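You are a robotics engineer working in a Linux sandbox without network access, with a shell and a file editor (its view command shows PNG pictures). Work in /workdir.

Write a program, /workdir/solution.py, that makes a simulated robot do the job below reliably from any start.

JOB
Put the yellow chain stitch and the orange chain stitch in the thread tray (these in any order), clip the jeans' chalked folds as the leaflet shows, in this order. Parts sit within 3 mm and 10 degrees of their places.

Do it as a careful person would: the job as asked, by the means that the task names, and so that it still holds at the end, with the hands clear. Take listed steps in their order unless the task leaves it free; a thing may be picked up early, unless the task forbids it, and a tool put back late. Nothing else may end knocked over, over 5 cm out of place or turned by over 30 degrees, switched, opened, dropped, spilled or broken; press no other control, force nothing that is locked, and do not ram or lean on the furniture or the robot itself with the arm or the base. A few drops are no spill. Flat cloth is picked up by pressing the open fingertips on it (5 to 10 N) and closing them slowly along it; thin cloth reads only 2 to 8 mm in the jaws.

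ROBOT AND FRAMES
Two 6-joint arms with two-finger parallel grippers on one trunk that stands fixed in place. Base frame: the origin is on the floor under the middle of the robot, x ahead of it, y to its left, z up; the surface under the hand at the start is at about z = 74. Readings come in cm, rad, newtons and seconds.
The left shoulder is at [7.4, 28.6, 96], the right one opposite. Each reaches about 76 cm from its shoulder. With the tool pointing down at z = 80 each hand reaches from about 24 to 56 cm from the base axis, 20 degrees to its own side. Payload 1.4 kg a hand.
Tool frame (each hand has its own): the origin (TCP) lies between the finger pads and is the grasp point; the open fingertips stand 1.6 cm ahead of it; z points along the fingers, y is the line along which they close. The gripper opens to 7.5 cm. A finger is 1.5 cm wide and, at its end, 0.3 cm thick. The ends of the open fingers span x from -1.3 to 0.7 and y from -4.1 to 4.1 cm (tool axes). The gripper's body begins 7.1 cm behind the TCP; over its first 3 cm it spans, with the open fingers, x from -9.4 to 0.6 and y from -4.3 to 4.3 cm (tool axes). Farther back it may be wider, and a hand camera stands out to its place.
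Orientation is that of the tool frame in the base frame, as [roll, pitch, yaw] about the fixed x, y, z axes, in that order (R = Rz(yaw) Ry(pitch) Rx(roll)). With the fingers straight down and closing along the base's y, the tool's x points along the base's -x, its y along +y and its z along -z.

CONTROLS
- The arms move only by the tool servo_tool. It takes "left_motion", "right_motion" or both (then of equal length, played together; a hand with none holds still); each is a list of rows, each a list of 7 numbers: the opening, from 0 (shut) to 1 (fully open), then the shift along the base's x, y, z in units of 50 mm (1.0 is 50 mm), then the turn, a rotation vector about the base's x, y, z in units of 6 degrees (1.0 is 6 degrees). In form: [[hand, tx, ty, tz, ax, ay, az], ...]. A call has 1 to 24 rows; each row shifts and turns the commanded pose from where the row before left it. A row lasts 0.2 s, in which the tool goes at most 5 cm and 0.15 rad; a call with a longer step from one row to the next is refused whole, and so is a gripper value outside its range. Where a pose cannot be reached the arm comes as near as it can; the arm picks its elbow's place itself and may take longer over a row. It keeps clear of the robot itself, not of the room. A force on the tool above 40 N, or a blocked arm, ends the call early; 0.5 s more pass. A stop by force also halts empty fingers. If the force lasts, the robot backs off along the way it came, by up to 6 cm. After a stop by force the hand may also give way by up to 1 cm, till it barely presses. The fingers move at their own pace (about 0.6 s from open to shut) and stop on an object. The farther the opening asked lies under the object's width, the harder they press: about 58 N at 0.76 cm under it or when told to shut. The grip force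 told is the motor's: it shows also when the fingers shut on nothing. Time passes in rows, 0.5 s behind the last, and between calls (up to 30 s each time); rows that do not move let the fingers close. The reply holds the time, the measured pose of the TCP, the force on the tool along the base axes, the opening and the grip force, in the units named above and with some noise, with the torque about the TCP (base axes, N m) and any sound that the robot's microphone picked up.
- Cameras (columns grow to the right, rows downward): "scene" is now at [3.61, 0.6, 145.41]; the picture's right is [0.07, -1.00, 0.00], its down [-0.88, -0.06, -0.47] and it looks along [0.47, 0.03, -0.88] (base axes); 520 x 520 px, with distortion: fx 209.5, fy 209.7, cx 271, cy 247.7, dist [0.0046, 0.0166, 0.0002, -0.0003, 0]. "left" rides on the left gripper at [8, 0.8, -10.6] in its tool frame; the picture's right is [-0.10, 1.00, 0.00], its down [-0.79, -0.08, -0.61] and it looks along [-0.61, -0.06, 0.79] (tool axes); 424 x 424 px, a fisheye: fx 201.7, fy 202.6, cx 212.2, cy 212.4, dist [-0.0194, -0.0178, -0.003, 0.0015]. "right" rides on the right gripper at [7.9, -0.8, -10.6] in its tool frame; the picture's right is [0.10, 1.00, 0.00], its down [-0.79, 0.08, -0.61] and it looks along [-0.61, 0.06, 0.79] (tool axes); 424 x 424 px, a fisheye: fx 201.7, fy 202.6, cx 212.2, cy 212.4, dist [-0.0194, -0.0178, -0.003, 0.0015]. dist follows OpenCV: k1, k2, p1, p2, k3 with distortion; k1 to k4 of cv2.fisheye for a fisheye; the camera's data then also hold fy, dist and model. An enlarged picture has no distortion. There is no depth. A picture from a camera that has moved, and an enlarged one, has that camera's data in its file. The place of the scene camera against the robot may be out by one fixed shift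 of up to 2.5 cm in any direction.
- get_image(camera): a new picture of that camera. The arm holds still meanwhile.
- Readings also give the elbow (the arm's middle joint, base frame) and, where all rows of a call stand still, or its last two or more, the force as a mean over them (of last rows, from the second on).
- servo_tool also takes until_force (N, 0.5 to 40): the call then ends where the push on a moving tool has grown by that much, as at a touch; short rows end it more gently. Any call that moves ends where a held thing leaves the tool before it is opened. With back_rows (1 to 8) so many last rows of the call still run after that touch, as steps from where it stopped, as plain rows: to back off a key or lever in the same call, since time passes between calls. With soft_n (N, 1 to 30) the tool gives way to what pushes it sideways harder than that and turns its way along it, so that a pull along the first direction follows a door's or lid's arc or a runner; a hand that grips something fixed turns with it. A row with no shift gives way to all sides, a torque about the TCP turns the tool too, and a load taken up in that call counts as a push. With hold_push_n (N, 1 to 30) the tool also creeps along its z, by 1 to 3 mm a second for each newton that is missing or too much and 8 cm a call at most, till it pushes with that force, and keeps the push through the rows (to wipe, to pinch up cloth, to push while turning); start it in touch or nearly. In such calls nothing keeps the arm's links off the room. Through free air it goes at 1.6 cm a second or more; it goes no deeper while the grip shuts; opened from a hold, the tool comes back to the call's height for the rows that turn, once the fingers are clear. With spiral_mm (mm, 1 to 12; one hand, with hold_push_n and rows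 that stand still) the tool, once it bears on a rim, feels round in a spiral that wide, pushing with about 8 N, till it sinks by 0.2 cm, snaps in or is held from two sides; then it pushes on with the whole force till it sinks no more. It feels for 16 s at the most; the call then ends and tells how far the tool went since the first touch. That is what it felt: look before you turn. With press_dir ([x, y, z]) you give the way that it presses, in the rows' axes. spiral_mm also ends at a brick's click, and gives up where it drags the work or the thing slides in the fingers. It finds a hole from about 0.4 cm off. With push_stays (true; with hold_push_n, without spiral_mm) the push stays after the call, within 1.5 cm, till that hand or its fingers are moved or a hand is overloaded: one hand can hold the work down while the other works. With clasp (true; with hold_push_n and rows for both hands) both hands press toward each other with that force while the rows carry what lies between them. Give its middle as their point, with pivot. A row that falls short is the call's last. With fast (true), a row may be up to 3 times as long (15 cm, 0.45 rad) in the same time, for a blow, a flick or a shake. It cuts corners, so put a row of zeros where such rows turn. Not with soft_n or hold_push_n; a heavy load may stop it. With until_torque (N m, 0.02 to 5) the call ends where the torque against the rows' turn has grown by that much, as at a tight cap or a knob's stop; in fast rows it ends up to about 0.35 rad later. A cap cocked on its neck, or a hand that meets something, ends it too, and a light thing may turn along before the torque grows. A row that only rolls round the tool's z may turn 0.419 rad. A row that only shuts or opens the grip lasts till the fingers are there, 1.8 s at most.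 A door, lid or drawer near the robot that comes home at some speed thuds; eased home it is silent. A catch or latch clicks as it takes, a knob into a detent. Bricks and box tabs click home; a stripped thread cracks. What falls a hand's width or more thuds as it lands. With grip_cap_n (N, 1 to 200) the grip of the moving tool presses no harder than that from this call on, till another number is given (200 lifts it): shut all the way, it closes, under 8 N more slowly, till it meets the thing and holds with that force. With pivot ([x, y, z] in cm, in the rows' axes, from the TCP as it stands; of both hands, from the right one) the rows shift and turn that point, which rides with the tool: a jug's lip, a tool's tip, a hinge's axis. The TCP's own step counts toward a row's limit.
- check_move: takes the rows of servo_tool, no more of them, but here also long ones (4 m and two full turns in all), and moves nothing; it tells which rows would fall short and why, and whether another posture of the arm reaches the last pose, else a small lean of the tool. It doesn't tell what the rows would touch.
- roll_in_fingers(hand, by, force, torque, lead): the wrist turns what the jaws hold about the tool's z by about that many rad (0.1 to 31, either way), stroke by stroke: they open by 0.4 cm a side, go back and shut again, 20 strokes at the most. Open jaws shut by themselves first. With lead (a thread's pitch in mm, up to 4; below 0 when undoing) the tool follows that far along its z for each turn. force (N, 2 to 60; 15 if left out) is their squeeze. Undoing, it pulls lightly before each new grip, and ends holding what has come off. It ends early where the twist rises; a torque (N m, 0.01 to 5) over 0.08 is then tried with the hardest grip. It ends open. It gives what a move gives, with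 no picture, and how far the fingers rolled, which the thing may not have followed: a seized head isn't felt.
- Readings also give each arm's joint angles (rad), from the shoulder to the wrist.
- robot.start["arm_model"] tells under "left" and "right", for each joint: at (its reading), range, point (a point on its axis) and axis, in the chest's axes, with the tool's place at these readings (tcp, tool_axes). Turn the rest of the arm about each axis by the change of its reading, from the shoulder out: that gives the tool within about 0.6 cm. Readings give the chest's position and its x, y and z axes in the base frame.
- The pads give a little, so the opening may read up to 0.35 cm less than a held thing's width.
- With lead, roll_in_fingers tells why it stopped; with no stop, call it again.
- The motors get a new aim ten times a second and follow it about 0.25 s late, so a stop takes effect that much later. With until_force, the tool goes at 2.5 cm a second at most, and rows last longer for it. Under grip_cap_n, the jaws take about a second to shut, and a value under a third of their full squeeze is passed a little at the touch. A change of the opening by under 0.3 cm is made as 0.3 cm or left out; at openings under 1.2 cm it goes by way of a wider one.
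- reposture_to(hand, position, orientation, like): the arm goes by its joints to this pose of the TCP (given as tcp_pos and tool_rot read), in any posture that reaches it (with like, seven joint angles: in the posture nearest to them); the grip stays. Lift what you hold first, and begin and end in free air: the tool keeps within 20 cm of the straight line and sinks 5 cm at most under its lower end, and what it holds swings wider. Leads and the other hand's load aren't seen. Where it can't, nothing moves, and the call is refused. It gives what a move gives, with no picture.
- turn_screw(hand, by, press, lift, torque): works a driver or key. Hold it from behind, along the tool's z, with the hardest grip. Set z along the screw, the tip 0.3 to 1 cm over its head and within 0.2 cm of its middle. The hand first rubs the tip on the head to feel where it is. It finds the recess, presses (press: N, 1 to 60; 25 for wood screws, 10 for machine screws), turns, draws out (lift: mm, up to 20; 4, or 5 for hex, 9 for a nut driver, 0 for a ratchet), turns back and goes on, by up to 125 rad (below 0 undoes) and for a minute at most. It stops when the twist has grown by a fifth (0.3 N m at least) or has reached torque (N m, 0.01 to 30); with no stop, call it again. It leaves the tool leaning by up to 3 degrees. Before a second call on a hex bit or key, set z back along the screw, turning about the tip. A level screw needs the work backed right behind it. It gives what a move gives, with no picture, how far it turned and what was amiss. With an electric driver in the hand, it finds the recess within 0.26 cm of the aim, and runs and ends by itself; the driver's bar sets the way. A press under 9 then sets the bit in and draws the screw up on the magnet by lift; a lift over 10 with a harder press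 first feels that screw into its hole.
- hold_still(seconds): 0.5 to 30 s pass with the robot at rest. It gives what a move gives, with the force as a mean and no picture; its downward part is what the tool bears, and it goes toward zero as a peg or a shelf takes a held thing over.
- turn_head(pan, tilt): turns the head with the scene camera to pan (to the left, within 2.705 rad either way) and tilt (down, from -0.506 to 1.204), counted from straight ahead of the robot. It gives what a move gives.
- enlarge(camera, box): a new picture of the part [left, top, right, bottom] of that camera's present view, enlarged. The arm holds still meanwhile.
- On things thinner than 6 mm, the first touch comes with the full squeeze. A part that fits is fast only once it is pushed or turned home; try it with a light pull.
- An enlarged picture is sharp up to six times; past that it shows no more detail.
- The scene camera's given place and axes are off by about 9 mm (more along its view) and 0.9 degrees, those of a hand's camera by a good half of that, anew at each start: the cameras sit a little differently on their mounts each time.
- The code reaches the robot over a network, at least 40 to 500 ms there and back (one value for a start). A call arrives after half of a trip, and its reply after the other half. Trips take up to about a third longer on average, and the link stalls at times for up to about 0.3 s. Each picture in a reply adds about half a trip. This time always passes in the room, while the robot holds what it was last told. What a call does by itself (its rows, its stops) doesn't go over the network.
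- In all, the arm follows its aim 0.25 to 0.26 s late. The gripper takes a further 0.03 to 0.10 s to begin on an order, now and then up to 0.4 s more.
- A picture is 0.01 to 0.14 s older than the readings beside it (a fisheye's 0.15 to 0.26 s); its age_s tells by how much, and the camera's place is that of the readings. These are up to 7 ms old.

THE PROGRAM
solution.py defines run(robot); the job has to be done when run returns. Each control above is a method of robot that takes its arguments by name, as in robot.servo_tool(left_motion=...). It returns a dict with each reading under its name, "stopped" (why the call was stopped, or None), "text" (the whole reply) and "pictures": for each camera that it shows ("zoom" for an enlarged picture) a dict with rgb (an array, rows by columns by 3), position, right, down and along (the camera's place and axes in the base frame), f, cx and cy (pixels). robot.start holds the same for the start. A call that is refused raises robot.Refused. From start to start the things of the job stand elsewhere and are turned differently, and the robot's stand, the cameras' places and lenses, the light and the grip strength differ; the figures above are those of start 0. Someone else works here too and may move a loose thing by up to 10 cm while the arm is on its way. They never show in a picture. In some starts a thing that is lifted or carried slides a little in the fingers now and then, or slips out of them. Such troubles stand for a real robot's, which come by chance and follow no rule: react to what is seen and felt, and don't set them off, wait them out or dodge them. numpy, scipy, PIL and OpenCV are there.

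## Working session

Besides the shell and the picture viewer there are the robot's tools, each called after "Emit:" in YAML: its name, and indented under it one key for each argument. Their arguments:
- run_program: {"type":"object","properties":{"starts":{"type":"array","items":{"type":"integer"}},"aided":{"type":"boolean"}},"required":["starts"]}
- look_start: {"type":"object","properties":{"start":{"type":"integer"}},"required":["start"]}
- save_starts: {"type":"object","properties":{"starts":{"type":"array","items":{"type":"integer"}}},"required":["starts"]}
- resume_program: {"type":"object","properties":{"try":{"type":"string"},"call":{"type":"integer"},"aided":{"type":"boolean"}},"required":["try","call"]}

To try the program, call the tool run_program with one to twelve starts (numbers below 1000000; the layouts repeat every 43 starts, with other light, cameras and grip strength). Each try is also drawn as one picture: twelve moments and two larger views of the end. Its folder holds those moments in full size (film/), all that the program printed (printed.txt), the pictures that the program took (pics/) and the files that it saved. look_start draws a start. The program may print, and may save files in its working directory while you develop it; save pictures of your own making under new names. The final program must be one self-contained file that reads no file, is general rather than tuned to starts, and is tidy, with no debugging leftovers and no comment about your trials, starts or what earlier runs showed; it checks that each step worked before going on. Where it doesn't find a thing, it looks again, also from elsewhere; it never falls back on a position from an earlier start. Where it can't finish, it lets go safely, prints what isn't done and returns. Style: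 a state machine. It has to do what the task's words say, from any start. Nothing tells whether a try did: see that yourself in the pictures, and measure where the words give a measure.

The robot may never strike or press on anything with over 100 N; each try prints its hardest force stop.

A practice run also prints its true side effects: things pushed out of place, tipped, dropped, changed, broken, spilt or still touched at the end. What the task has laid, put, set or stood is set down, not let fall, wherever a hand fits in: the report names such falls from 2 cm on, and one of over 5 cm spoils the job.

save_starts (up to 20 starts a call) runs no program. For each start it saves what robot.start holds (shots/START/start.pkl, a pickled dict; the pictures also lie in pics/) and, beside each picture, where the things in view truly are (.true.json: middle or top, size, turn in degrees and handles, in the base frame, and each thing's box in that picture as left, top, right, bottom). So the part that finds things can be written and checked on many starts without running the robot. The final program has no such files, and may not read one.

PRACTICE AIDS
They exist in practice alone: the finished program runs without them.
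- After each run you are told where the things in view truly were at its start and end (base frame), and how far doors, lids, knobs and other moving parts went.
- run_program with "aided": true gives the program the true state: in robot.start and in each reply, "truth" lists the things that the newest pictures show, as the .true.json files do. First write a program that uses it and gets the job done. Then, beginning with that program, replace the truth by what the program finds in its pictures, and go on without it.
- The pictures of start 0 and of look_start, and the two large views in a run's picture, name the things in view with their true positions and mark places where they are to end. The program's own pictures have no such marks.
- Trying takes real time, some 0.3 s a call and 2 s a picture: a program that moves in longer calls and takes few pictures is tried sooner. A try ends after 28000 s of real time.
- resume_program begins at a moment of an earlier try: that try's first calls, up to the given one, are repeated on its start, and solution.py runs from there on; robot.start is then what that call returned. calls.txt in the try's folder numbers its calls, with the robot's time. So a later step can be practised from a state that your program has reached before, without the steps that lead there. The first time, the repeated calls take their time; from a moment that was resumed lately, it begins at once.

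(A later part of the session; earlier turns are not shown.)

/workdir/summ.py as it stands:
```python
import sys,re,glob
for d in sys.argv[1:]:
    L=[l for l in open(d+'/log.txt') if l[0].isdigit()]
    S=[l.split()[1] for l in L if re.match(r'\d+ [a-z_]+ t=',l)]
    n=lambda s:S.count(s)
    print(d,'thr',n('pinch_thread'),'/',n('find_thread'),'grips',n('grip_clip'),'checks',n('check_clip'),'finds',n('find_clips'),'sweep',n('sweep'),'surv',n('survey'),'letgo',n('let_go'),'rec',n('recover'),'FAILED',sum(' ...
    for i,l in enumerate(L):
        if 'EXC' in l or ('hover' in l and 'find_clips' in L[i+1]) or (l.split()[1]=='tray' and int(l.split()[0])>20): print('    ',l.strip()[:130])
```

Emit:
run_program:
  starts: [86,87,88,89,90,91,92,93]
  aided: true

```text
start 86: the program ran to its end; ended at 809 s after 434 calls; force stops 0; side effects: ti clip00 is still touched; picture: runs/029_start86/film.png
truly, at the start (base frame, cm): yellow chain stitch middle [39.1, 11.1, 77.5]; tray top [40.5, 36.0, 75.3], turned 0.0 degrees; red fold clip middle [30.5, -19.0, 77.2], turned 0.0 degrees; red fold clip middle [35.5, -19.0, 77.2], turned 0.0 degrees; red fold clip middle [40.5, -19.0, 77.2], turned 0.0 degrees; red fold clip middle [45.5, -19.0, 77.2], turned 0.0 degrees; red fold clip middle [50.5, -19.0, 77.2], turned 0.0 degrees; green dart clip middle [36.1, -32.9, 74.6], turned 22.0 degrees; green dart clip middle [27.4, -29.3, 76.7], turned 57.0 degrees; green dart clip middle [37.9, -23.7, 76.7], turned -175.0 degrees; green dart clip middle [39.3, -34.8, 75.8], turned -157.0 degrees; jeans on the padded form middle [40.5, 4.5, 77.2], turned -90.0 degrees; unpicking board middle [40.5, 6.0, 75.0], turned -90.0 degrees; thread tray middle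 [40.5, 36.0, 76.0], turned 0.0 degrees
truly, at the end (base frame, cm): yellow chain stitch middle [37.1, 36.8, 75.4]; tray top [41.4, 36.1, 75.3], turned 0.0 degrees; orange chain stitch middle [35.3, 36.8, 75.4]; red fold clip middle [39.3, -12.9, 75.5], turned 131.0 degrees; red fold clip middle [40.5, 18.0, 80.0], turned -91.0 degrees; red fold clip middle [40.5, 5.5, 80.0], turned 90.0 degrees; red fold clip middle [40.5, 14.0, 80.0], turned 90.0 degrees; red fold clip middle [40.5, 9.7, 80.0], turned 90.0 degrees; green dart clip middle [27.4, -29.3, 76.7], turned 57.0 degrees; green dart clip middle [37.9, -23.7, 76.7], turned -175.0 degrees; jeans on the padded form middle [40.5, 4.5, 77.2], turned -90.0 degrees; unpicking board middle [40.5, 6.0, 75.0], turned -90.0 degrees; thread tray middle [41.4, 36.1, 76.0], turned 0.0 degrees
Not done: no red clip sits right at the mark at x = 0.0, y = -4.8 cm.
Not done: no green clip sits right at the mark at x = 7.8, y = 12.2 cm.
Not done: no green clip sits right at the mark at x = 7.8, y = 7.3 cm.
Not done: no green clip sits right at the mark at x = -7.8, y = 12.2 cm.
Not done: no green clip sits right at the mark at x = -7.8, y = 7.3 cm.

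start 87: the program ran to its end; ended at 676 s after 399 calls; force stops 0; side effects: none; picture: runs/029_start87/film.png
truly, at the start (base frame, cm): tray top [50.5, 21.0, 75.3], turned 0.0 degrees; red fold clip middle [40.5, -34.0, 77.2], turned 0.0 degrees; red fold clip middle [45.5, -34.0, 77.2], turned 0.0 degrees; red fold clip middle [50.5, -34.0, 77.2], turned 0.0 degrees; red fold clip middle [55.5, -34.0, 77.2], turned 0.0 degrees; red fold clip middle [60.5, -34.0, 77.2], turned 0.0 degrees; green dart clip middle [46.8, -48.7, 75.8], turned -22.0 degrees; green dart clip middle [52.9, -38.4, 76.7], turned 166.0 degrees; green dart clip middle [41.1, -50.4, 75.8], turned -2.0 degrees; green dart clip middle [59.8, -47.9, 74.6], turned -53.0 degrees; jeans on the padded form middle [50.5, -10.5, 77.2], turned -90.0 degrees; unpicking board middle [50.5, -9.0, 75.0], turned -90.0 degrees; thread tray middle [50.5, 21.0, 76.0], turned 0.0 degrees
truly, at the end (base frame, cm): yellow chain stitch middle [43.3, 21.7, 75.5]; tray top [50.5, 21.6, 75.3], turned 1.0 degrees; orange chain stitch middle [54.1, 21.6, 75.4]; red fold clip middle [50.5, -1.1, 80.0], turned 90.0 degrees; red fold clip middle [49.6, -31.7, 75.5], turned -56.0 degrees; red fold clip middle [50.5, 3.1, 80.0], turned 90.0 degrees; red fold clip middle [55.5, -34.0, 77.2], turned 0.0 degrees; red fold clip middle [60.5, -34.0, 77.2], turned 0.0 degrees; green dart clip middle [46.8, -48.7, 75.8], turned -22.0 degrees; green dart clip middle [52.9, -38.4, 76.7], turned 166.0 degrees; green dart clip middle [41.1, -50.4, 75.8], turned -2.0 degrees; green dart clip middle [59.8, -47.9, 74.6], turned -53.0 degrees; thread tray middle [50.5, 21.6, 76.0], turned 1.0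 degrees
Not done: no red clip sits right at the mark at x = 0.0, y = 3.6 cm.
Not done: no red clip sits right at the mark at x = 0.0, y = -0.6 cm.
Not done: no red clip sits right at the mark at x = 0.0, y = -4.8 cm.
Not done: no green clip sits right at the mark at x = 7.8, y = 12.2 cm.
Not done: no green clip sits right at the mark at x = 7.8, y = 7.3 cm.
Not done: no green clip sits right at the mark at x = -7.8, y = 12.2 cm.
Not done: no green clip sits right at the mark at x = -7.8, y = 7.3 cm.

start 88: the program ran to its end; ended at 935 s after 501 calls; force stops 0; side effects: none; picture: runs/029_start88/film.png
truly, at the start (base frame, cm): tray top [45.5, 26.0, 75.3], turned 0.0 degrees; red fold clip middle [35.5, -29.0, 77.2], turned 0.0 degrees; red fold clip middle [40.5, -29.0, 77.2], turned 0.0 degrees; red fold clip middle [45.5, -29.0, 77.2], turned 0.0 degrees; red fold clip middle [50.5, -29.0, 77.2], turned 0.0 degrees; red fold clip middle [55.5, -29.0, 77.2], turned 0.0 degrees; green dart clip middle [34.4, -42.1, 75.8], turned -72.0 degrees; green dart clip middle [44.2, -50.4, 75.8], turned -91.0 degrees; green dart clip middle [40.1, -48.8, 75.8], turned 152.0 degrees; green dart clip middle [47.9, -42.9, 74.6], turned 176.0 degrees; jeans on the padded form middle [45.5, -5.5, 77.2], turned -90.0 degrees; unpicking board middle [45.5, -4.0, 75.0], turned -90.0 degrees; thread tray middle [45.5, 26.0, 76.0], turned 0.0 degrees
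truly, at the end (base frame, cm): yellow chain stitch middle [42.9, 28.8, 75.4]; tray top [45.5, 26.0, 75.3], turned 0.0 degrees; orange chain stitch middle [44.8, 25.8, 75.4]; red fold clip middle [45.5, -4.6, 80.0], turned 90.0 degrees; red fold clip middle [45.5, -0.3, 80.0], turned 90.0 degrees; red fold clip middle [45.5, 7.9, 80.0], turned 90.0 degrees; red fold clip middle [45.4, -21.9, 75.5], turned -54.0 degrees; red fold clip middle [45.5, 3.9, 80.0], turned 90.0 degrees; green dart clip middle [34.4, -42.1, 75.8], turned -72.0 degrees; green dart clip middle [44.2, -50.4, 75.8], turned -91.0 degrees; green dart clip middle [40.1, -48.8, 75.8], turned 152.0 degrees; green dart clip middle [47.9, -42.9, 74.6], turned 176.0 degrees; thread tray middle [45.5, 26.0, 76.0], turned 0.0 degrees
Not done: no red clip sits right at the mark at x = 0.0, y = -4.8 cm.
Not done: no green clip sits right at the mark at x = 7.8, y = 12.2 cm.
Not done: no green clip sits right at the mark at x = 7.8, y = 7.3 cm.
Not done: no green clip sits right at the mark at x = -7.8, y = 12.2 cm.
Not done: no green clip sits right at the mark at x = -7.8, y = 7.3 cm.

start 89: the program ran to its end; ended at 993 s after 521 calls; force stops 0; side effects: ti board is still touched; ti clip01 is still touched; picture: runs/029_start89/film.png
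truly, at the start (base frame, cm): tray top [45.5, 31.0, 75.3], turned 0.0 degrees; red fold clip middle [35.5, -24.0, 77.2], turned 0.0 degrees; red fold clip middle [40.5, -24.0, 77.2], turned 0.0 degrees; red fold clip middle [45.5, -24.0, 77.2], turned 0.0 degrees; red fold clip middle [50.5, -24.0, 77.2], turned 0.0 degrees; red fold clip middle [55.5, -24.0, 77.2], turned 0.0 degrees; green dart clip middle [30.5, -30.5, 76.7], turned -110.0 degrees; green dart clip middle [55.6, -28.2, 76.7], turned 43.0 degrees; green dart clip middle [30.3, -35.8, 76.7], turned -18.0 degrees; green dart clip middle [33.9, -28.4, 76.7], turned -52.0 degrees; jeans on the padded form middle [45.5, -0.5, 77.2], turned -90.0 degrees; unpicking board middle [45.5, 1.0, 75.0], turned -90.0 degrees; thread tray middle [45.5, 31.0, 76.0], turned 0.0 degrees
truly, at the end (base frame, cm): yellow chain stitch middle [43.8, 28.6, 75.4]; tray top [45.9, 31.4, 75.3], turned -1.0 degrees; orange chain stitch middle [42.8, 32.5, 75.4]; red fold clip middle [45.5, 0.4, 80.0], turned 90.0 degrees; red fold clip middle [46.2, -15.8, 75.6], turned 16.0 degrees; red fold clip middle [45.5, 4.7, 80.0], turned 90.0 degrees; red fold clip middle [45.5, 9.0, 80.0], turned 90.0 degrees; red fold clip middle [45.5, 13.0, 80.0], turned 90.0 degrees; green dart clip middle [30.5, -30.5, 76.7], turned -110.0 degrees; green dart clip middle [55.6, -28.2, 76.7], turned 43.0 degrees; green dart clip middle [30.3, -35.8, 76.7], turned -18.0 degrees; green dart clip middle [33.9, -28.4, 76.7], turned -52.0 degrees; jeans on the padded form middle [45.5, -0.5, 77.2], turned -90.0 degrees; unpicking board middle [45.5, 1.0, 75.0], turned -90.0 degrees; thread tray middle [45.9, 31.4, 76.0], turned -1.0 degrees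; taking-in leaflet middle [79.2, 0.9, 87.3], turned -102.0 degrees
Not done: no red clip sits right at the mark at x = 0.0, y = -4.8 cm.
Not done: no green clip sits right at the mark at x = 7.8, y = 12.2 cm.
Not done: no green clip sits right at the mark at x = 7.8, y = 7.3 cm.
Not done: no green clip sits right at the mark at x = -7.8, y = 12.2 cm.
Not done: no green clip sits right at the mark at x = -7.8, y = 7.3 cm.

start 90: the program ran to its end; ended at 612 s after 381 calls; force stops 0; side effects: none; picture: runs/029_start90/film.png
truly, at the start (base frame, cm): tray top [50.5, 26.0, 75.3], turned 0.0 degrees; red fold clip middle [40.5, -29.0, 77.2], turned 0.0 degrees; red fold clip middle [45.5, -29.0, 77.2], turned 0.0 degrees; red fold clip middle [50.5, -29.0, 77.2], turned 0.0 degrees; red fold clip middle [55.5, -29.0, 77.2], turned 0.0 degrees; red fold clip middle [60.5, -29.0, 77.2], turned 0.0 degrees; green dart clip middle [57.4, -39.3, 76.7], turned 180.0 degrees; green dart clip middle [39.8, -37.9, 76.7], turned 113.0 degrees; green dart clip middle [53.8, -32.0, 76.7], turned -170.0 degrees; green dart clip middle [55.6, -43.7, 75.8], turned -133.0 degrees; jeans on the padded form middle [50.5, -5.5, 77.2], turned -90.0 degrees; unpicking board middle [50.5, -4.0, 75.0], turned -90.0 degrees; thread tray middle [50.5, 26.0, 76.0], turned 0.0 degrees
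truly, at the end (base frame, cm): yellow chain stitch middle [56.0, 27.5, 75.4]; tray top [50.5, 26.5, 75.3], turned 1.0 degrees; orange chain stitch middle [47.5, 28.1, 75.4]; red fold clip middle [50.5, 8.1, 80.0], turned 90.0 degrees; red fold clip middle [50.5, 3.9, 80.0], turned 90.0 degrees; red fold clip middle [50.0, -21.8, 75.5], turned -176.0 degrees; red fold clip middle [50.5, -0.3, 80.0], turned 90.0 degrees; red fold clip middle [50.5, -4.6, 80.0], turned 90.0 degrees; green dart clip middle [57.4, -39.3, 76.7], turned 180.0 degrees; green dart clip middle [39.8, -37.9, 76.7], turned 113.0 degrees; green dart clip middle [53.8, -32.0, 76.7], turned -170.0 degrees; green dart clip middle [55.6, -43.7, 75.8], turned -133.0 degrees; thread tray middle [50.5, 26.5, 76.0], turned 1.0 degrees
Not done: no red clip sits right at the mark at x = 0.0, y = -4.8 cm.
Not done: no green clip sits right at the mark at x = 7.8, y = 12.2 cm.
Not done: no green clip sits right at the mark at x = 7.8, y = 7.3 cm.
Not done: no green clip sits right at the mark at x = -7.8, y = 12.2 cm.
Not done: no green clip sits right at the mark at x = -7.8, y = 7.3 cm.

start 91: the program ran to its end; ended at 1008 s after 702 calls; force stops 0; side effects: none; picture: runs/029_start91/film.png
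truly, at the start (base frame, cm): tray top [45.5, 21.0, 75.3], turned 0.0 degrees; red fold clip middle [35.5, -34.0, 77.2], turned 0.0 degrees; red fold clip middle [40.5, -34.0, 77.2], turned 0.0 degrees; red fold clip middle [45.5, -34.0, 77.2], turned 0.0 degrees; red fold clip middle [50.5, -34.0, 77.2], turned 0.0 degrees; red fold clip middle [55.5, -34.0, 77.2], turned 0.0 degrees; green dart clip middle [33.4, -43.8, 76.7], turned -9.0 degrees; green dart clip middle [57.6, -39.5, 76.7], turned -166.0 degrees; green dart clip middle [52.2, -44.5, 76.7], turned 118.0 degrees; green dart clip middle [52.2, -53.4, 75.8], turned 45.0 degrees; jeans on the padded form middle [45.5, -10.5, 77.2], turned -90.0 degrees; unpicking board middle [45.5, -9.0, 75.0], turned -90.0 degrees; thread tray middle [45.5, 21.0, 76.0], turned 0.0 degrees
truly, at the end (base frame, cm): yellow chain stitch middle [42.8, 22.7, 75.4]; tray top [45.5, 21.0, 75.3], turned 0.0 degrees; orange chain stitch middle [44.3, 20.8, 75.4]; red fold clip middle [35.5, -34.0, 77.2], turned 0.0 degrees; red fold clip middle [40.5, -34.0, 77.2], turned 0.0 degrees; red fold clip middle [45.1, -28.3, 75.6], turned -154.0 degrees; red fold clip middle [45.9, 3.0, 80.0], turned 91.0 degrees; red fold clip middle [55.5, -34.0, 77.2], turned 0.0 degrees; green dart clip middle [33.4, -43.8, 76.7], turned -9.0 degrees; green dart clip middle [57.6, -39.5, 76.7], turned -166.0 degrees; green dart clip middle [52.2, -44.5, 76.7], turned 118.0 degrees; green dart clip middle [52.2, -53.4, 75.8], turned 45.0 degrees; thread tray middle [45.5, 21.0, 76.0], turned 0.0 degrees; jeans on the padded form middle [45.3, -10.5, 77.2], turned -89.0 degrees
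Not done: no red clip sits right at the mark at x = 0.0, y = 12.0 cm.
Not done: no red clip sits right at the mark at x = 0.0, y = 7.8 cm.
Not done: no red clip sits right at the mark at x = 0.0, y = 3.6 cm.
Not done: no red clip sits right at the mark at x = 0.0, y = -0.6 cm.
Not done: no red clip sits right at the mark at x = 0.0, y = -4.8 cm.
Not done: no green clip sits right at the mark at x = 7.8, y = 12.2 cm.
Not done: no green clip sits right at the mark at x = 7.8, y = 7.3 cm.
Not done: no green clip sits right at the mark at x = -7.8, y = 12.2 cm.
Not done: no green clip sits right at the mark at x = -7.8, y = 7.3 cm.

start 92: the program ran to its end; ended at 804 s after 483 calls; force stops 0; side effects: none; picture: runs/029_start92/film.png
truly, at the start (base frame, cm): yellow chain stitch middle [34.1, -3.9, 77.5]; tray top [35.5, 21.0, 75.3], turned 0.0 degrees; orange chain stitch middle [36.9, -3.9, 77.5]; red fold clip middle [25.5, -34.0, 77.2], turned 0.0 degrees; red fold clip middle [30.5, -34.0, 77.2], turned 0.0 degrees; red fold clip middle [35.5, -34.0, 77.2], turned 0.0 degrees; red fold clip middle [40.5, -34.0, 77.2], turned 0.0 degrees; red fold clip middle [45.5, -34.0, 77.2], turned 0.0 degrees; green dart clip middle [21.4, -42.8, 76.7], turned 14.0 degrees; green dart clip middle [33.9, -48.6, 74.6], turned 66.0 degrees; green dart clip middle [48.5, -36.6, 76.7], turned 65.0 degrees; green dart clip middle [38.3, -38.8, 76.7], turned -10.0 degrees; jeans on the padded form middle [35.5, -10.5, 77.2], turned -90.0 degrees; unpicking board middle [35.5, -9.0, 75.0], turned -90.0 degrees; thread tray middle [35.5, 21.0, 76.0], turned 0.0 degrees; taking-in leaflet middle [66.2, -15.9, 87.3], turned -92.0 degrees
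truly, at the end (base frame, cm): yellow chain stitch middle [30.1, 22.5, 75.4]; tray top [35.5, 21.0, 75.3], turned 0.0 degrees; orange chain stitch middle [36.0, 19.6, 75.4]; red fold clip middle [35.5, -9.5, 80.0], turned 90.0 degrees; red fold clip middle [35.5, -5.3, 80.0], turned 90.0 degrees; red fold clip middle [35.5, -1.1, 80.0], turned 90.0 degrees; red fold clip middle [35.5, 2.9, 80.0], turned 90.0 degrees; red fold clip middle [34.7, -26.3, 75.5], turned 143.0 degrees; green dart clip middle [21.4, -42.8, 76.7], turned 14.0 degrees; green dart clip middle [33.9, -48.6, 74.6], turned 66.0 degrees; green dart clip middle [48.5, -36.6, 76.7], turned 65.0 degrees; green dart clip middle [38.3, -38.8, 76.7], turned -10.0 degrees; jeans on the padded form middle [35.5, -10.5, 77.2], turned -90.0 degrees; unpicking board middle [35.5, -9.0, 75.0], turned -90.0 degrees; taking-in leaflet middle [66.2, -15.9, 87.3], turned -92.0 degrees; thread tray middle [35.5, 21.0, 76.0], turned 0.0 degrees
Not done: no red clip sits right at the mark at x = 0.0, y = -4.8 cm.
Not done: no green clip sits right at the mark at x = 7.8, y = 12.2 cm.
Not done: no green clip sits right at the mark at x = 7.8, y = 7.3 cm.
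Not done: no green clip sits right at the mark at x = -7.8, y = 12.2 cm.
Not done: no green clip sits right at the mark at x = -7.8, y = 7.3 cm.

start 93: the program ran to its end; ended at 545 s after 339 calls; force stops 0; side effects: none; picture: runs/029_start93/film.png
truly, at the start (base frame, cm): tray top [45.5, 31.0, 75.3], turned 0.0 degrees; red fold clip middle [35.5, -24.0, 77.2], turned 0.0 degrees; red fold clip middle [40.5, -24.0, 77.2], turned 0.0 degrees; red fold clip middle [45.5, -24.0, 77.2], turned 0.0 degrees; red fold clip middle [50.5, -24.0, 77.2], turned 0.0 degrees; red fold clip middle [55.5, -24.0, 77.2], turned 0.0 degrees; green dart clip middle [46.5, -27.6, 76.7], turned -147.0 degrees; green dart clip middle [43.8, -35.3, 76.7], turned -44.0 degrees; green dart clip middle [56.7, -33.0, 76.7], turned -20.0 degrees; green dart clip middle [54.9, -43.3, 75.8], turned 172.0 degrees; jeans on the padded form middle [45.5, -0.5, 77.2], turned -90.0 degrees; unpicking board middle [45.5, 1.0, 75.0], turned -90.0 degrees; thread tray middle [45.5, 31.0, 76.0], turned 0.0 degrees
truly, at the end (base frame, cm): yellow chain stitch middle [42.7, 31.8, 75.4]; tray top [45.5, 31.2, 75.3], turned 0.0 degrees; orange chain stitch middle [51.6, 32.5, 75.5]; red fold clip middle [35.5, -24.0, 77.2], turned 0.0 degrees; red fold clip middle [40.5, -24.0, 77.2], turned 0.0 degrees; red fold clip middle [47.1, -21.3, 75.6], turned 88.0 degrees; red fold clip middle [45.5, 13.0, 80.0], turned 90.0 degrees; red fold clip middle [45.5, 8.9, 80.0], turned 90.0 degrees; green dart clip middle [46.5, -27.6, 76.7], turned -147.0 degrees; green dart clip middle [43.8, -35.3, 76.7], turned -44.0 degrees; green dart clip middle [56.7, -33.0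, 76.7], turned -20.0 degrees; green dart clip middle [54.9, -43.3, 75.8], turned 172.0 degrees; thread tray middle [45.5, 31.2, 76.0], turned 0.0 degrees
Not done: no red clip sits right at the mark at x = 0.0, y = 3.6 cm.
Not done: no red clip sits right at the mark at x = 0.0, y = -0.6 cm.
Not done: no red clip sits right at the mark at x = 0.0, y = -4.8 cm.
Not done: no green clip sits right at the mark at x = 7.8, y = 12.2 cm.
Not done: no green clip sits right at the mark at x = 7.8, y = 7.3 cm.
Not done: no green clip sits right at the mark at x = -7.8, y = 12.2 cm.
Not done: no green clip sits right at the mark at x = -7.8, y = 7.3 cm.
```

```bash
cd /workdir && python summ.py runs/029_start* | cut -c1-170 | head -70; grep -v "look \|held\|overview" runs/029_start86/log.txt | sed -n 1,75p | cut -c1-200
```

```text
runs/029_start86 thr 4 / 11 grips 6 checks 4 finds 3 sweep 0 surv 1 letgo 1 rec 3 FAILED 2 trays 4 434 END t=809 cpu 55
     54   tray [ 0.02 29.93 -0.23]
     65   EXC Blocked('injected')
     97   tray [-0.1  30.19  0.17]
     123   EXC Blocked('injected')
     175   tray [ 0.76 30.27  0.41]
     237   hover red [ -8.19 -26.72  77.2 ] S14/0 m-1.00 TRUE [-10.  -25.   77.2] yaw 0 tilt 0
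runs/029_start87 thr 6 / 13 grips 3 checks 2 finds 3 sweep 0 surv 1 letgo 1 rec 3 FAILED 1 trays 2 399 END t=675 cpu 71
     68   EXC Blocked('injected')
     95   tray [ 0.15 30.19  0.03]
     99   EXC Blocked('injected')
     224   tray [ 0.08 30.87  0.99]
     283   hover red [ -2.17 -25.49  77.2 ] S13/0 m0.23 TRUE [ -5.  -25.   77.2] yaw 0 tilt 0
runs/029_start88 thr 7 / 13 grips 6 checks 5 finds 3 sweep 0 surv 1 letgo 1 rec 3 FAILED 0 trays 3 501 END t=934 cpu 64
     55   tray [ 0.02 29.92 -0.11]
     66   EXC Blocked('injected')
     93   tray [-0.18 30.23  0.04]
     117   EXC Blocked('injected')
     280   hover red [  2.64 -27.79  77.2 ] S5/0 m-1.00 TRUE [  0.  -25.   77.2] yaw 0 tilt 0
runs/029_start89 thr 7 / 14 grips 7 checks 5 finds 3 sweep 0 surv 1 letgo 3 rec 5 FAILED 3 trays 4 521 END t=992 cpu 65
     53   tray [ 0.06 29.91 -0.12]
     65   EXC Blocked('injected')
     91   tray [-0.14 30.21  0.07]
     117   EXC Blocked('injected')
     175   EXC Blocked('the hand stayed behind')
     178   EXC Blocked('the hand stayed behind')
     239   tray [ 0.44 30.52 -0.87]
     298   hover red [ -2.37 -26.46  77.2 ] S12/0 m-1.00 TRUE [ -5.  -25.   77.2] yaw 0 tilt 0
runs/029_start90 thr 3 / 9 grips 5 checks 4 finds 3 sweep 0 surv 1 letgo 1 rec 3 FAILED 1 trays 3 381 END t=612 cpu 58
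     57   tray [ 0.03 29.94 -0.  ]
     68   EXC Blocked('injected')
     97   tray [-0.04 30.85  0.47]
     124   EXC Blocked('injected')
     199   hover red [  0.26 -25.02  77.2 ] S-13/0 m0.68 TRUE [  0.  -25.   77.2] yaw 0 tilt 0
runs/029_start91 thr 8 / 14 grips 8 checks 6 finds 8 sweep 0 surv 1 letgo 6 rec 5 FAILED 6 trays 3 702 END t=1006 cpu 104
     54   tray [ 0.01 29.91 -0.27]
     66   EXC Blocked('injected')
     95   tray [-0.04 29.85  0.52]
     121   EXC Blocked('injected')
     290   hover red [  1.45 -24.79  77.2 ] S-1/0 m0.52 TRUE [  0.  -25.   77.2] yaw 0 tilt 0
     431   EXC Blocked('the hand stayed behind')
     433   EXC Blocked('the hand stayed behind')
     569   hover red [ 0.51 11.89 80.  ] S-169/0 m0.83 TRUE [ 0.6 12.  80. ] yaw 91 tilt 180
runs/029_start92 thr 5 / 12 grips 6 checks 5 finds 3 sweep 0 surv 1 letgo 1 rec 3 FAILED 2 trays 3 483 END t=803 cpu 63
     57   tray [ 0.01 29.92  0.13]
     69   EXC Blocked('injected')
     95   tray [-0.04 29.89 -0.04]
     123   EXC Blocked('injected')
     252   hover red [  8.13 -25.08  77.2 ] S4/0 m0.55 TRUE [  5.  -25.   77.2] yaw 0 tilt 0
runs/029_start93 thr 3 / 9 grips 4 checks 3 finds 2 sweep 0 surv 1 letgo 1 rec 3 FAILED 0 trays 3 339 END t=544 cpu 41
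     52   tray [ 0.05 29.93 -0.21]
     63   EXC Blocked('injected')
     93   tray [ 0.03 30.26  0.49]
     124   EXC Blocked('injected')
0 plan {'t1': ('pull_thread', 0.7985999703234723), 't2': ('lift_thread', 0.5518046193272106)}
0 survey t=0
8   tray [-0.06 30.81  0.37]
8   board True tries 1 [40.5  6.   0. ] scene at [-36.84  -5.96 144.84]
49 find_thread t=80
54   tray [ 0.02 29.93 -0.23]
54   strands n57 out57 [-3.4 11.3 75.2]..[-1.  16.5 78.4] n57 out57 [ 1.  11.3 75.2]..[ 3.4 16.5 78.4]
54 reach_thread t=87
58   grasp left [-3.07 16.25 77.24] h-87 t30 w 0.0 cost -4.1 cpu 0.3
58 pinch_thread t=93
60   grip 0 -> 0.0 [-3.07 16.27 77.27] h-87 t30
60 pull_thread t=97
62   DROP thread at [-0.6  34.34 80.49]
65   EXC Blocked('injected')
65 recover t=110
65 lift_thread t=110
69 lay_thread t=121
72   grip 3.2 -> 3.19 [-8.47 31.04 77.12] h-0 t5
73 find_thread t=137
78   strands n123 out83 [-1.2 12.5 75. ]..[ 0.7 29.5 78.4] n54 out54 [ 1.  11.3 75.2]..[ 3.3 16.5 78.4]
78 reach_thread t=143
83   grasp left [ 3.1  16.28 77.16] h-97 t30 w 0.0 cost -2.9 cpu 0.3
83 pinch_thread t=150
90   grip 0 -> 0.0 [ 3.15 16.3  77.26] h-97 t30
90 pull_thread t=161
92   FAKE tray [ 5.55 30.65  0.  ]
92 lift_thread t=169
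97   tray [-0.1  30.19  0.17]
97 lift_thread t=182
102 lay_thread t=195
105   grip 3.2 -> 3.19 [-8.8  31.27 77.46] h0 t5
106 find_thread t=211
111   strands n35 out0 [-10.2  28.5  75.4]..[-7.3 30.7 75.4] n37 out0 [-3.6 24.8 75.4]..[-1.8 30.  77.1] n121 out85 [-1.2 12.5 75. ]..[ 0.6 29.7 78.4]
111 reach_thread t=217
115   grasp left [ 0.63 28.44 76.95] h-86 t-0 w 0.0 cost -0.0 cpu 0.3
115 pinch_thread t=223
118   grip 0 -> 0.0 [ 0.72 28.54 76.91] h-87 t-0
118 pull_thread t=229
119 lift_thread t=233
120   DROP thread at [ 2.09 35.28 92.82]
123   EXC Blocked('injected')
123 recover t=242
123 lift_thread t=242
127 lay_thread t=252
130   grip 3.2 -> 3.19 [-8.57 31.16 77.28] h1 t5
131 find_thread t=268
136   strands n33 out0 [-9.4 28.5 75.4]..[-6.6 30.5 75.4] n79 out79 [-5.4 11.1 75. ]..[-2.8 16.7 77.8] n33 out0 [-2.2 24.9 75.4]..[-0.8 29.9 77. ] n109 out74 [-0.6 15.3 75. ]..[ 1.2 29.2 77.8]
136 reach_thread t=275
141   grasp left [-3.77 16.29 77.17] h-92 t30 w 0.0 cost -3.7 cpu 0.4
141 find_thread t=282
146   strands n37 out0 [-9.5 28.5 75.4]..[-6.5 30.7 75.4] n70 out70 [-4.2 10.8 75.4]..[-2.1 16.6 77.8] n33 out0 [-2.2 24.9 75.4]..[-0.8 30.  76.8] n108 out75 [-0.2 15.3 75. ]..[ 1.2 29.  77.8]
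146 reach_thread t=286
150   grasp left [-3.41 16.28 77.23] h-94 t38 w 0.0 cost -3.0 cpu 0.4
150 pinch_thread t=292
153   grip 0 -> 0.0 [-3.16 16.23 77.34] h-94 t38
153 pull_thread t=298
155 lift_thread t=306
160 lay_thread t=323
163   grip 3.2 -> 3.19 [-8.71 30.1  77.39] h0 t5
164 find_thread t=339
169   strands n40 out0 [-10.   28.5  75.4]..[-6.8 30.6 75.4] n29 out0 [-1.5 24.9 75.4]..[-0.8 29.9 77. ]
169 find_thread t=346
175   tray [ 0.76 30.27  0.41]
175   strands n273 out0 [-11.2  25.3  75.4]..[ 6.5 34.5 76.2]
175 find_thread t=352
181   strands n272 out0 [-11.2  24.8  75.4]..[ 6.5 34.4 77.1]
181 find_thread t=365
188   strands n35 out0 [-9.8 28.5 75.4]..[-6.6 30.7 75.4] n71 out0 [-2.9 29.6 75.4]..[ 6.2 34.3 75.4]
188 find_thread t=376
193   strands
193 find_thread t=385
198   strands n269 out0 [-11.4  25.3  75.4]..[ 6.6 34.5 76.3]
198 find_clips t=391
202   unseen red [ 10.   -24.99  77.2 ] S169/0 m0.80 TRUE [ 10.  -25.   77.2] yaw 0 tilt 0
202   unseen red [  5.03 -25.    77.2 ] S168/0 m0.79 TRUE [  5.  -25.   77.2] yaw 0 tilt 0
```

```bash
cd /workdir && grep -v "look \|overview\|unseen\|best" runs/029_start91/log.txt | awk '/choose_clip/{f=1} f' | sed -n 1,110p | cut -c1-190
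```

```text
286 choose_clip t=485
286   grasp right [ -0.37 -24.96  79.4 ] h3 t24 w 1.1 cost 2.7 cpu 0.4
286   FAKE clip [  2.48 -25.22  77.2 ]
286 reach_clip t=485
290   hover red [  1.45 -24.79  77.2 ] S-1/0 m0.52 TRUE [  0.  -25.   77.2] yaw 0 tilt 0
290 find_clips t=489
294 inspect_clips t=494
299 inspect_clips t=505
299 choose_clip t=505
299   grasp right [ -0.37 -24.96  79.4 ] h-0 t24 w 1.1 cost 2.7 cpu 0.4
299 reach_clip t=505
303   hover red [ -0.02 -24.95  77.2 ] S-1/0 m0.97 TRUE [  0.  -25.   77.2] yaw 0 tilt 0
303 grip_clip t=512
306   grip 0 -> 1.05 [ -0.43 -24.86  79.23] h-1 t24
307   DROP at [  2.62 -16.78  82.68]
308   grip 2.5 -> 2.45 [  2.25 -16.82  84.73] h-1 t24
310   grip 0 -> 0.0 [  2.24 -16.79  84.64] h-1 t24
310 recover t=523
310 let_go t=523
311   grip 1.4 -> 1.39 [  2.24 -16.79  84.64] h-1 t24
312 find_clips t=526
316 inspect_clips t=530
320 inspect_clips t=539
320 choose_clip t=539
320   grasp right [  4.56 -24.97  79.4 ] h2 t24 w 1.1 cost 2.7 cpu 0.5
320 reach_clip t=539
324   hover red [  4.91 -24.95  77.2 ] S-0/0 m0.98 TRUE [  5.  -25.   77.2] yaw 0 tilt 0
324 grip_clip t=545
326   grip 0 -> 1.05 [  4.64 -24.98  79.5 ] h2 t24
326 carry_clip t=549
328   goal red [ 0. 12. 80.] S90/0 m1.00
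328 feed_clip t=556
332   held [ 0.56 -0.    2.22] change [ 0.    0.12  0.04  0.05 -0.    0.  ] red [ 0.36 11.69 82.61] S90/1 m0.93 TRUE [ 0.3 11.7 82.7] yaw 89 tilt 1
342 back_off t=568
343 carry_clip t=569
344   goal red [ 0. 12. 80.] S90/0 m1.00
344 feed_clip t=571
348   held [ 0.54 -0.    2.21] change [ 0.    0.02  0.02 -1.3  -0.01  0.01] red [-0.1  12.04 82.25] S90/1 m0.93 TRUE [-0.1 12.  82.3] yaw 90 tilt 1
357 back_off t=582
358 carry_clip t=583
359   goal red [ 0. 12. 80.] S90/0 m1.00
359 feed_clip t=585
364   held [ 0.53 -0.    2.23] change [-0.    0.02 -0.01 -1.03 -0.    0.  ] red [-0.11 12.21 82.6 ] S90/1 m0.92 TRUE [-0.1 12.2 82.6] yaw 90 tilt 1
370 back_off t=594
371 carry_clip t=595
372   goal red [ 0. 12. 80.] S90/0 m1.00
372 feed_clip t=597
377   held [ 0.55 -0.    2.21] change [-0.   -0.03  0.01 -1.05  0.   -0.  ] red [-0.15 12.04 82.62] S90/1 m0.92 TRUE [-0.2 12.  82.7] yaw 90 tilt 2
386 back_off t=609
387 carry_clip t=610
388   goal red [ 0. 12. 80.] S90/0 m1.00
388 feed_clip t=612
392   held [ 0.55 -0.    2.23] change [-0.    0.01 -0.02 -0.6  -0.   -0.  ] red [ 0.23 12.   82.33] S90/1 m0.92 TRUE [ 0.2 12.  82.4] yaw 90 tilt 2
400 set_clip t=622
404   held [ 0.54 -0.    1.95] change [-0.   -0.13  0.26 -1.   -0.01 -0.01] red [ 0.2  11.96 81.25] S91/1 m0.82 TRUE [ 0.3 12.  81.1] yaw 90 tilt 2
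412 release_clip t=632
413   grip 2.5 -> 2.45 [-0.17 11.5  81.93] h90 t28
414 check_clip t=635
423   CHECK red [ 0.08 12.01 80.02] S88/21 m0.86 placed 0 TRUE [ 0. 12. 80.] yaw 91 tilt 21
423 choose_clip t=645
423   grasp left [-0.7  12.25 82.12] h-96 t13 w 1.1 cost 2.4 cpu 0.1
423 reach_clip t=645
428   hover red [ 0.01 12.03 80.02] S91/21 m0.98 TRUE [ 0. 12. 80.] yaw 91 tilt 21
428 grip_clip t=655
431   EXC Blocked('the hand stayed behind')
431 recover t=660
431 let_go t=660
433   EXC Blocked('the hand stayed behind')
433 recover t=663
433 let_go t=663
434 find_clips t=665
439 inspect_clips t=672
444 inspect_clips t=684
444 choose_clip t=684
444   grasp left [ 3.27 11.56 79.66] h1 t18 w 1.5 cost 11.8 cpu 3.9
444 reach_clip t=684
448   hover red [ 2.29 11.54 78.25] L2w m1.00 TRUE [ 3.  11.6 78.3] yaw 91 tilt 90
448 grip_clip t=693
451   grip 0 -> 1.45 [ 3.18 11.52 79.57] h1 t18
451 carry_clip t=698
453   goal red [-11.5    1.    78.25] L-120w m1.00
453 feed_clip t=707
457   held [1.19 0.   0.93] change [-0.   -0.    0.07 -0.51  0.3  -0.  ] red [-11.27   1.05  79.89] L-120w m0.82 TRUE [-11.7   0.4  79.8] yaw -29 tilt 89
460 set_clip t=712
464   held [1.19 0.   0.88] change [ 0.01  0.02  0.04 -0.3   0.18  0.  ] red [-11.54   1.14  79.02] L-121w m0.82 TRUE [-11.9   0.4  78.9] yaw -30 tilt 89
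472 release_clip t=721
473   grip 2.9 -> 2.96 [-11.86   0.24  79.59] h-121 t18
474 check_clip t=724
482   CHECK red [-11.49   0.58  78.23] L-121w m0.83 placed 0 TRUE [-11.8   0.2  78.3] yaw -30 tilt 90
482 choose_clip t=734
482   grasp right [-12.64  -1.31  79.47] h60 t43 w 1.5 cost 7.8 cpu 4.5
482 reach_clip t=734
486   hover red [-11.61   0.45  78.23] L-120w m0.97 TRUE [-11.8   0.2  78.3] yaw -30 tilt 90
486 grip_clip t=746
488   grip 0 -> 1.43 [-12.65  -1.18  79.46] h60 t44
488 carry_clip t=750
490   goal red [-11.5   1.   80. ] S-150/0 m1.00
490 feed_clip t=760
494   held [-0.65  0.    2.37] change [-0.02  0.03 -0.01 -5.32 -3.13 -0.04] red [-11.48   0.94  80.67] S-150/7 m0.89 TRUE [-11.6   0.9  81. ] yaw -150 tilt 174
495 set_clip t=763
499   held [-0.75  0.    2.39] change [ 0.02 -0.04 -0.08 -1.88 -1.08  0.01] red [-11.56   0.95  80.37] S-150/3 m0.89 TRUE [-11.6   0.9  80.8] yaw -151 tilt 179
502 release_clip t=768
503   grip 2.9 -> 2.92 [-10.88   0.    81.91] h-60 t-48
504 check_clip t=771
511   CHECK red [-11.47   1.05  79.9 ] S-151/0 m0.89 placed 0 TRUE [-11.5   1.1  80. ] yaw -151 tilt 180
511 choose_clip t=777
511   grasp left [-11.68   0.93  82.13] h29 t18 w 1.1 cost 2.3 cpu 0.1
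511 reach_clip t=777
517   hover red [-11.59   1.02  79.9 ] S-151/0 m0.61 TRUE [-11.5   1.1  80. ] yaw -151 tilt 180
517 grip_clip t=789
```

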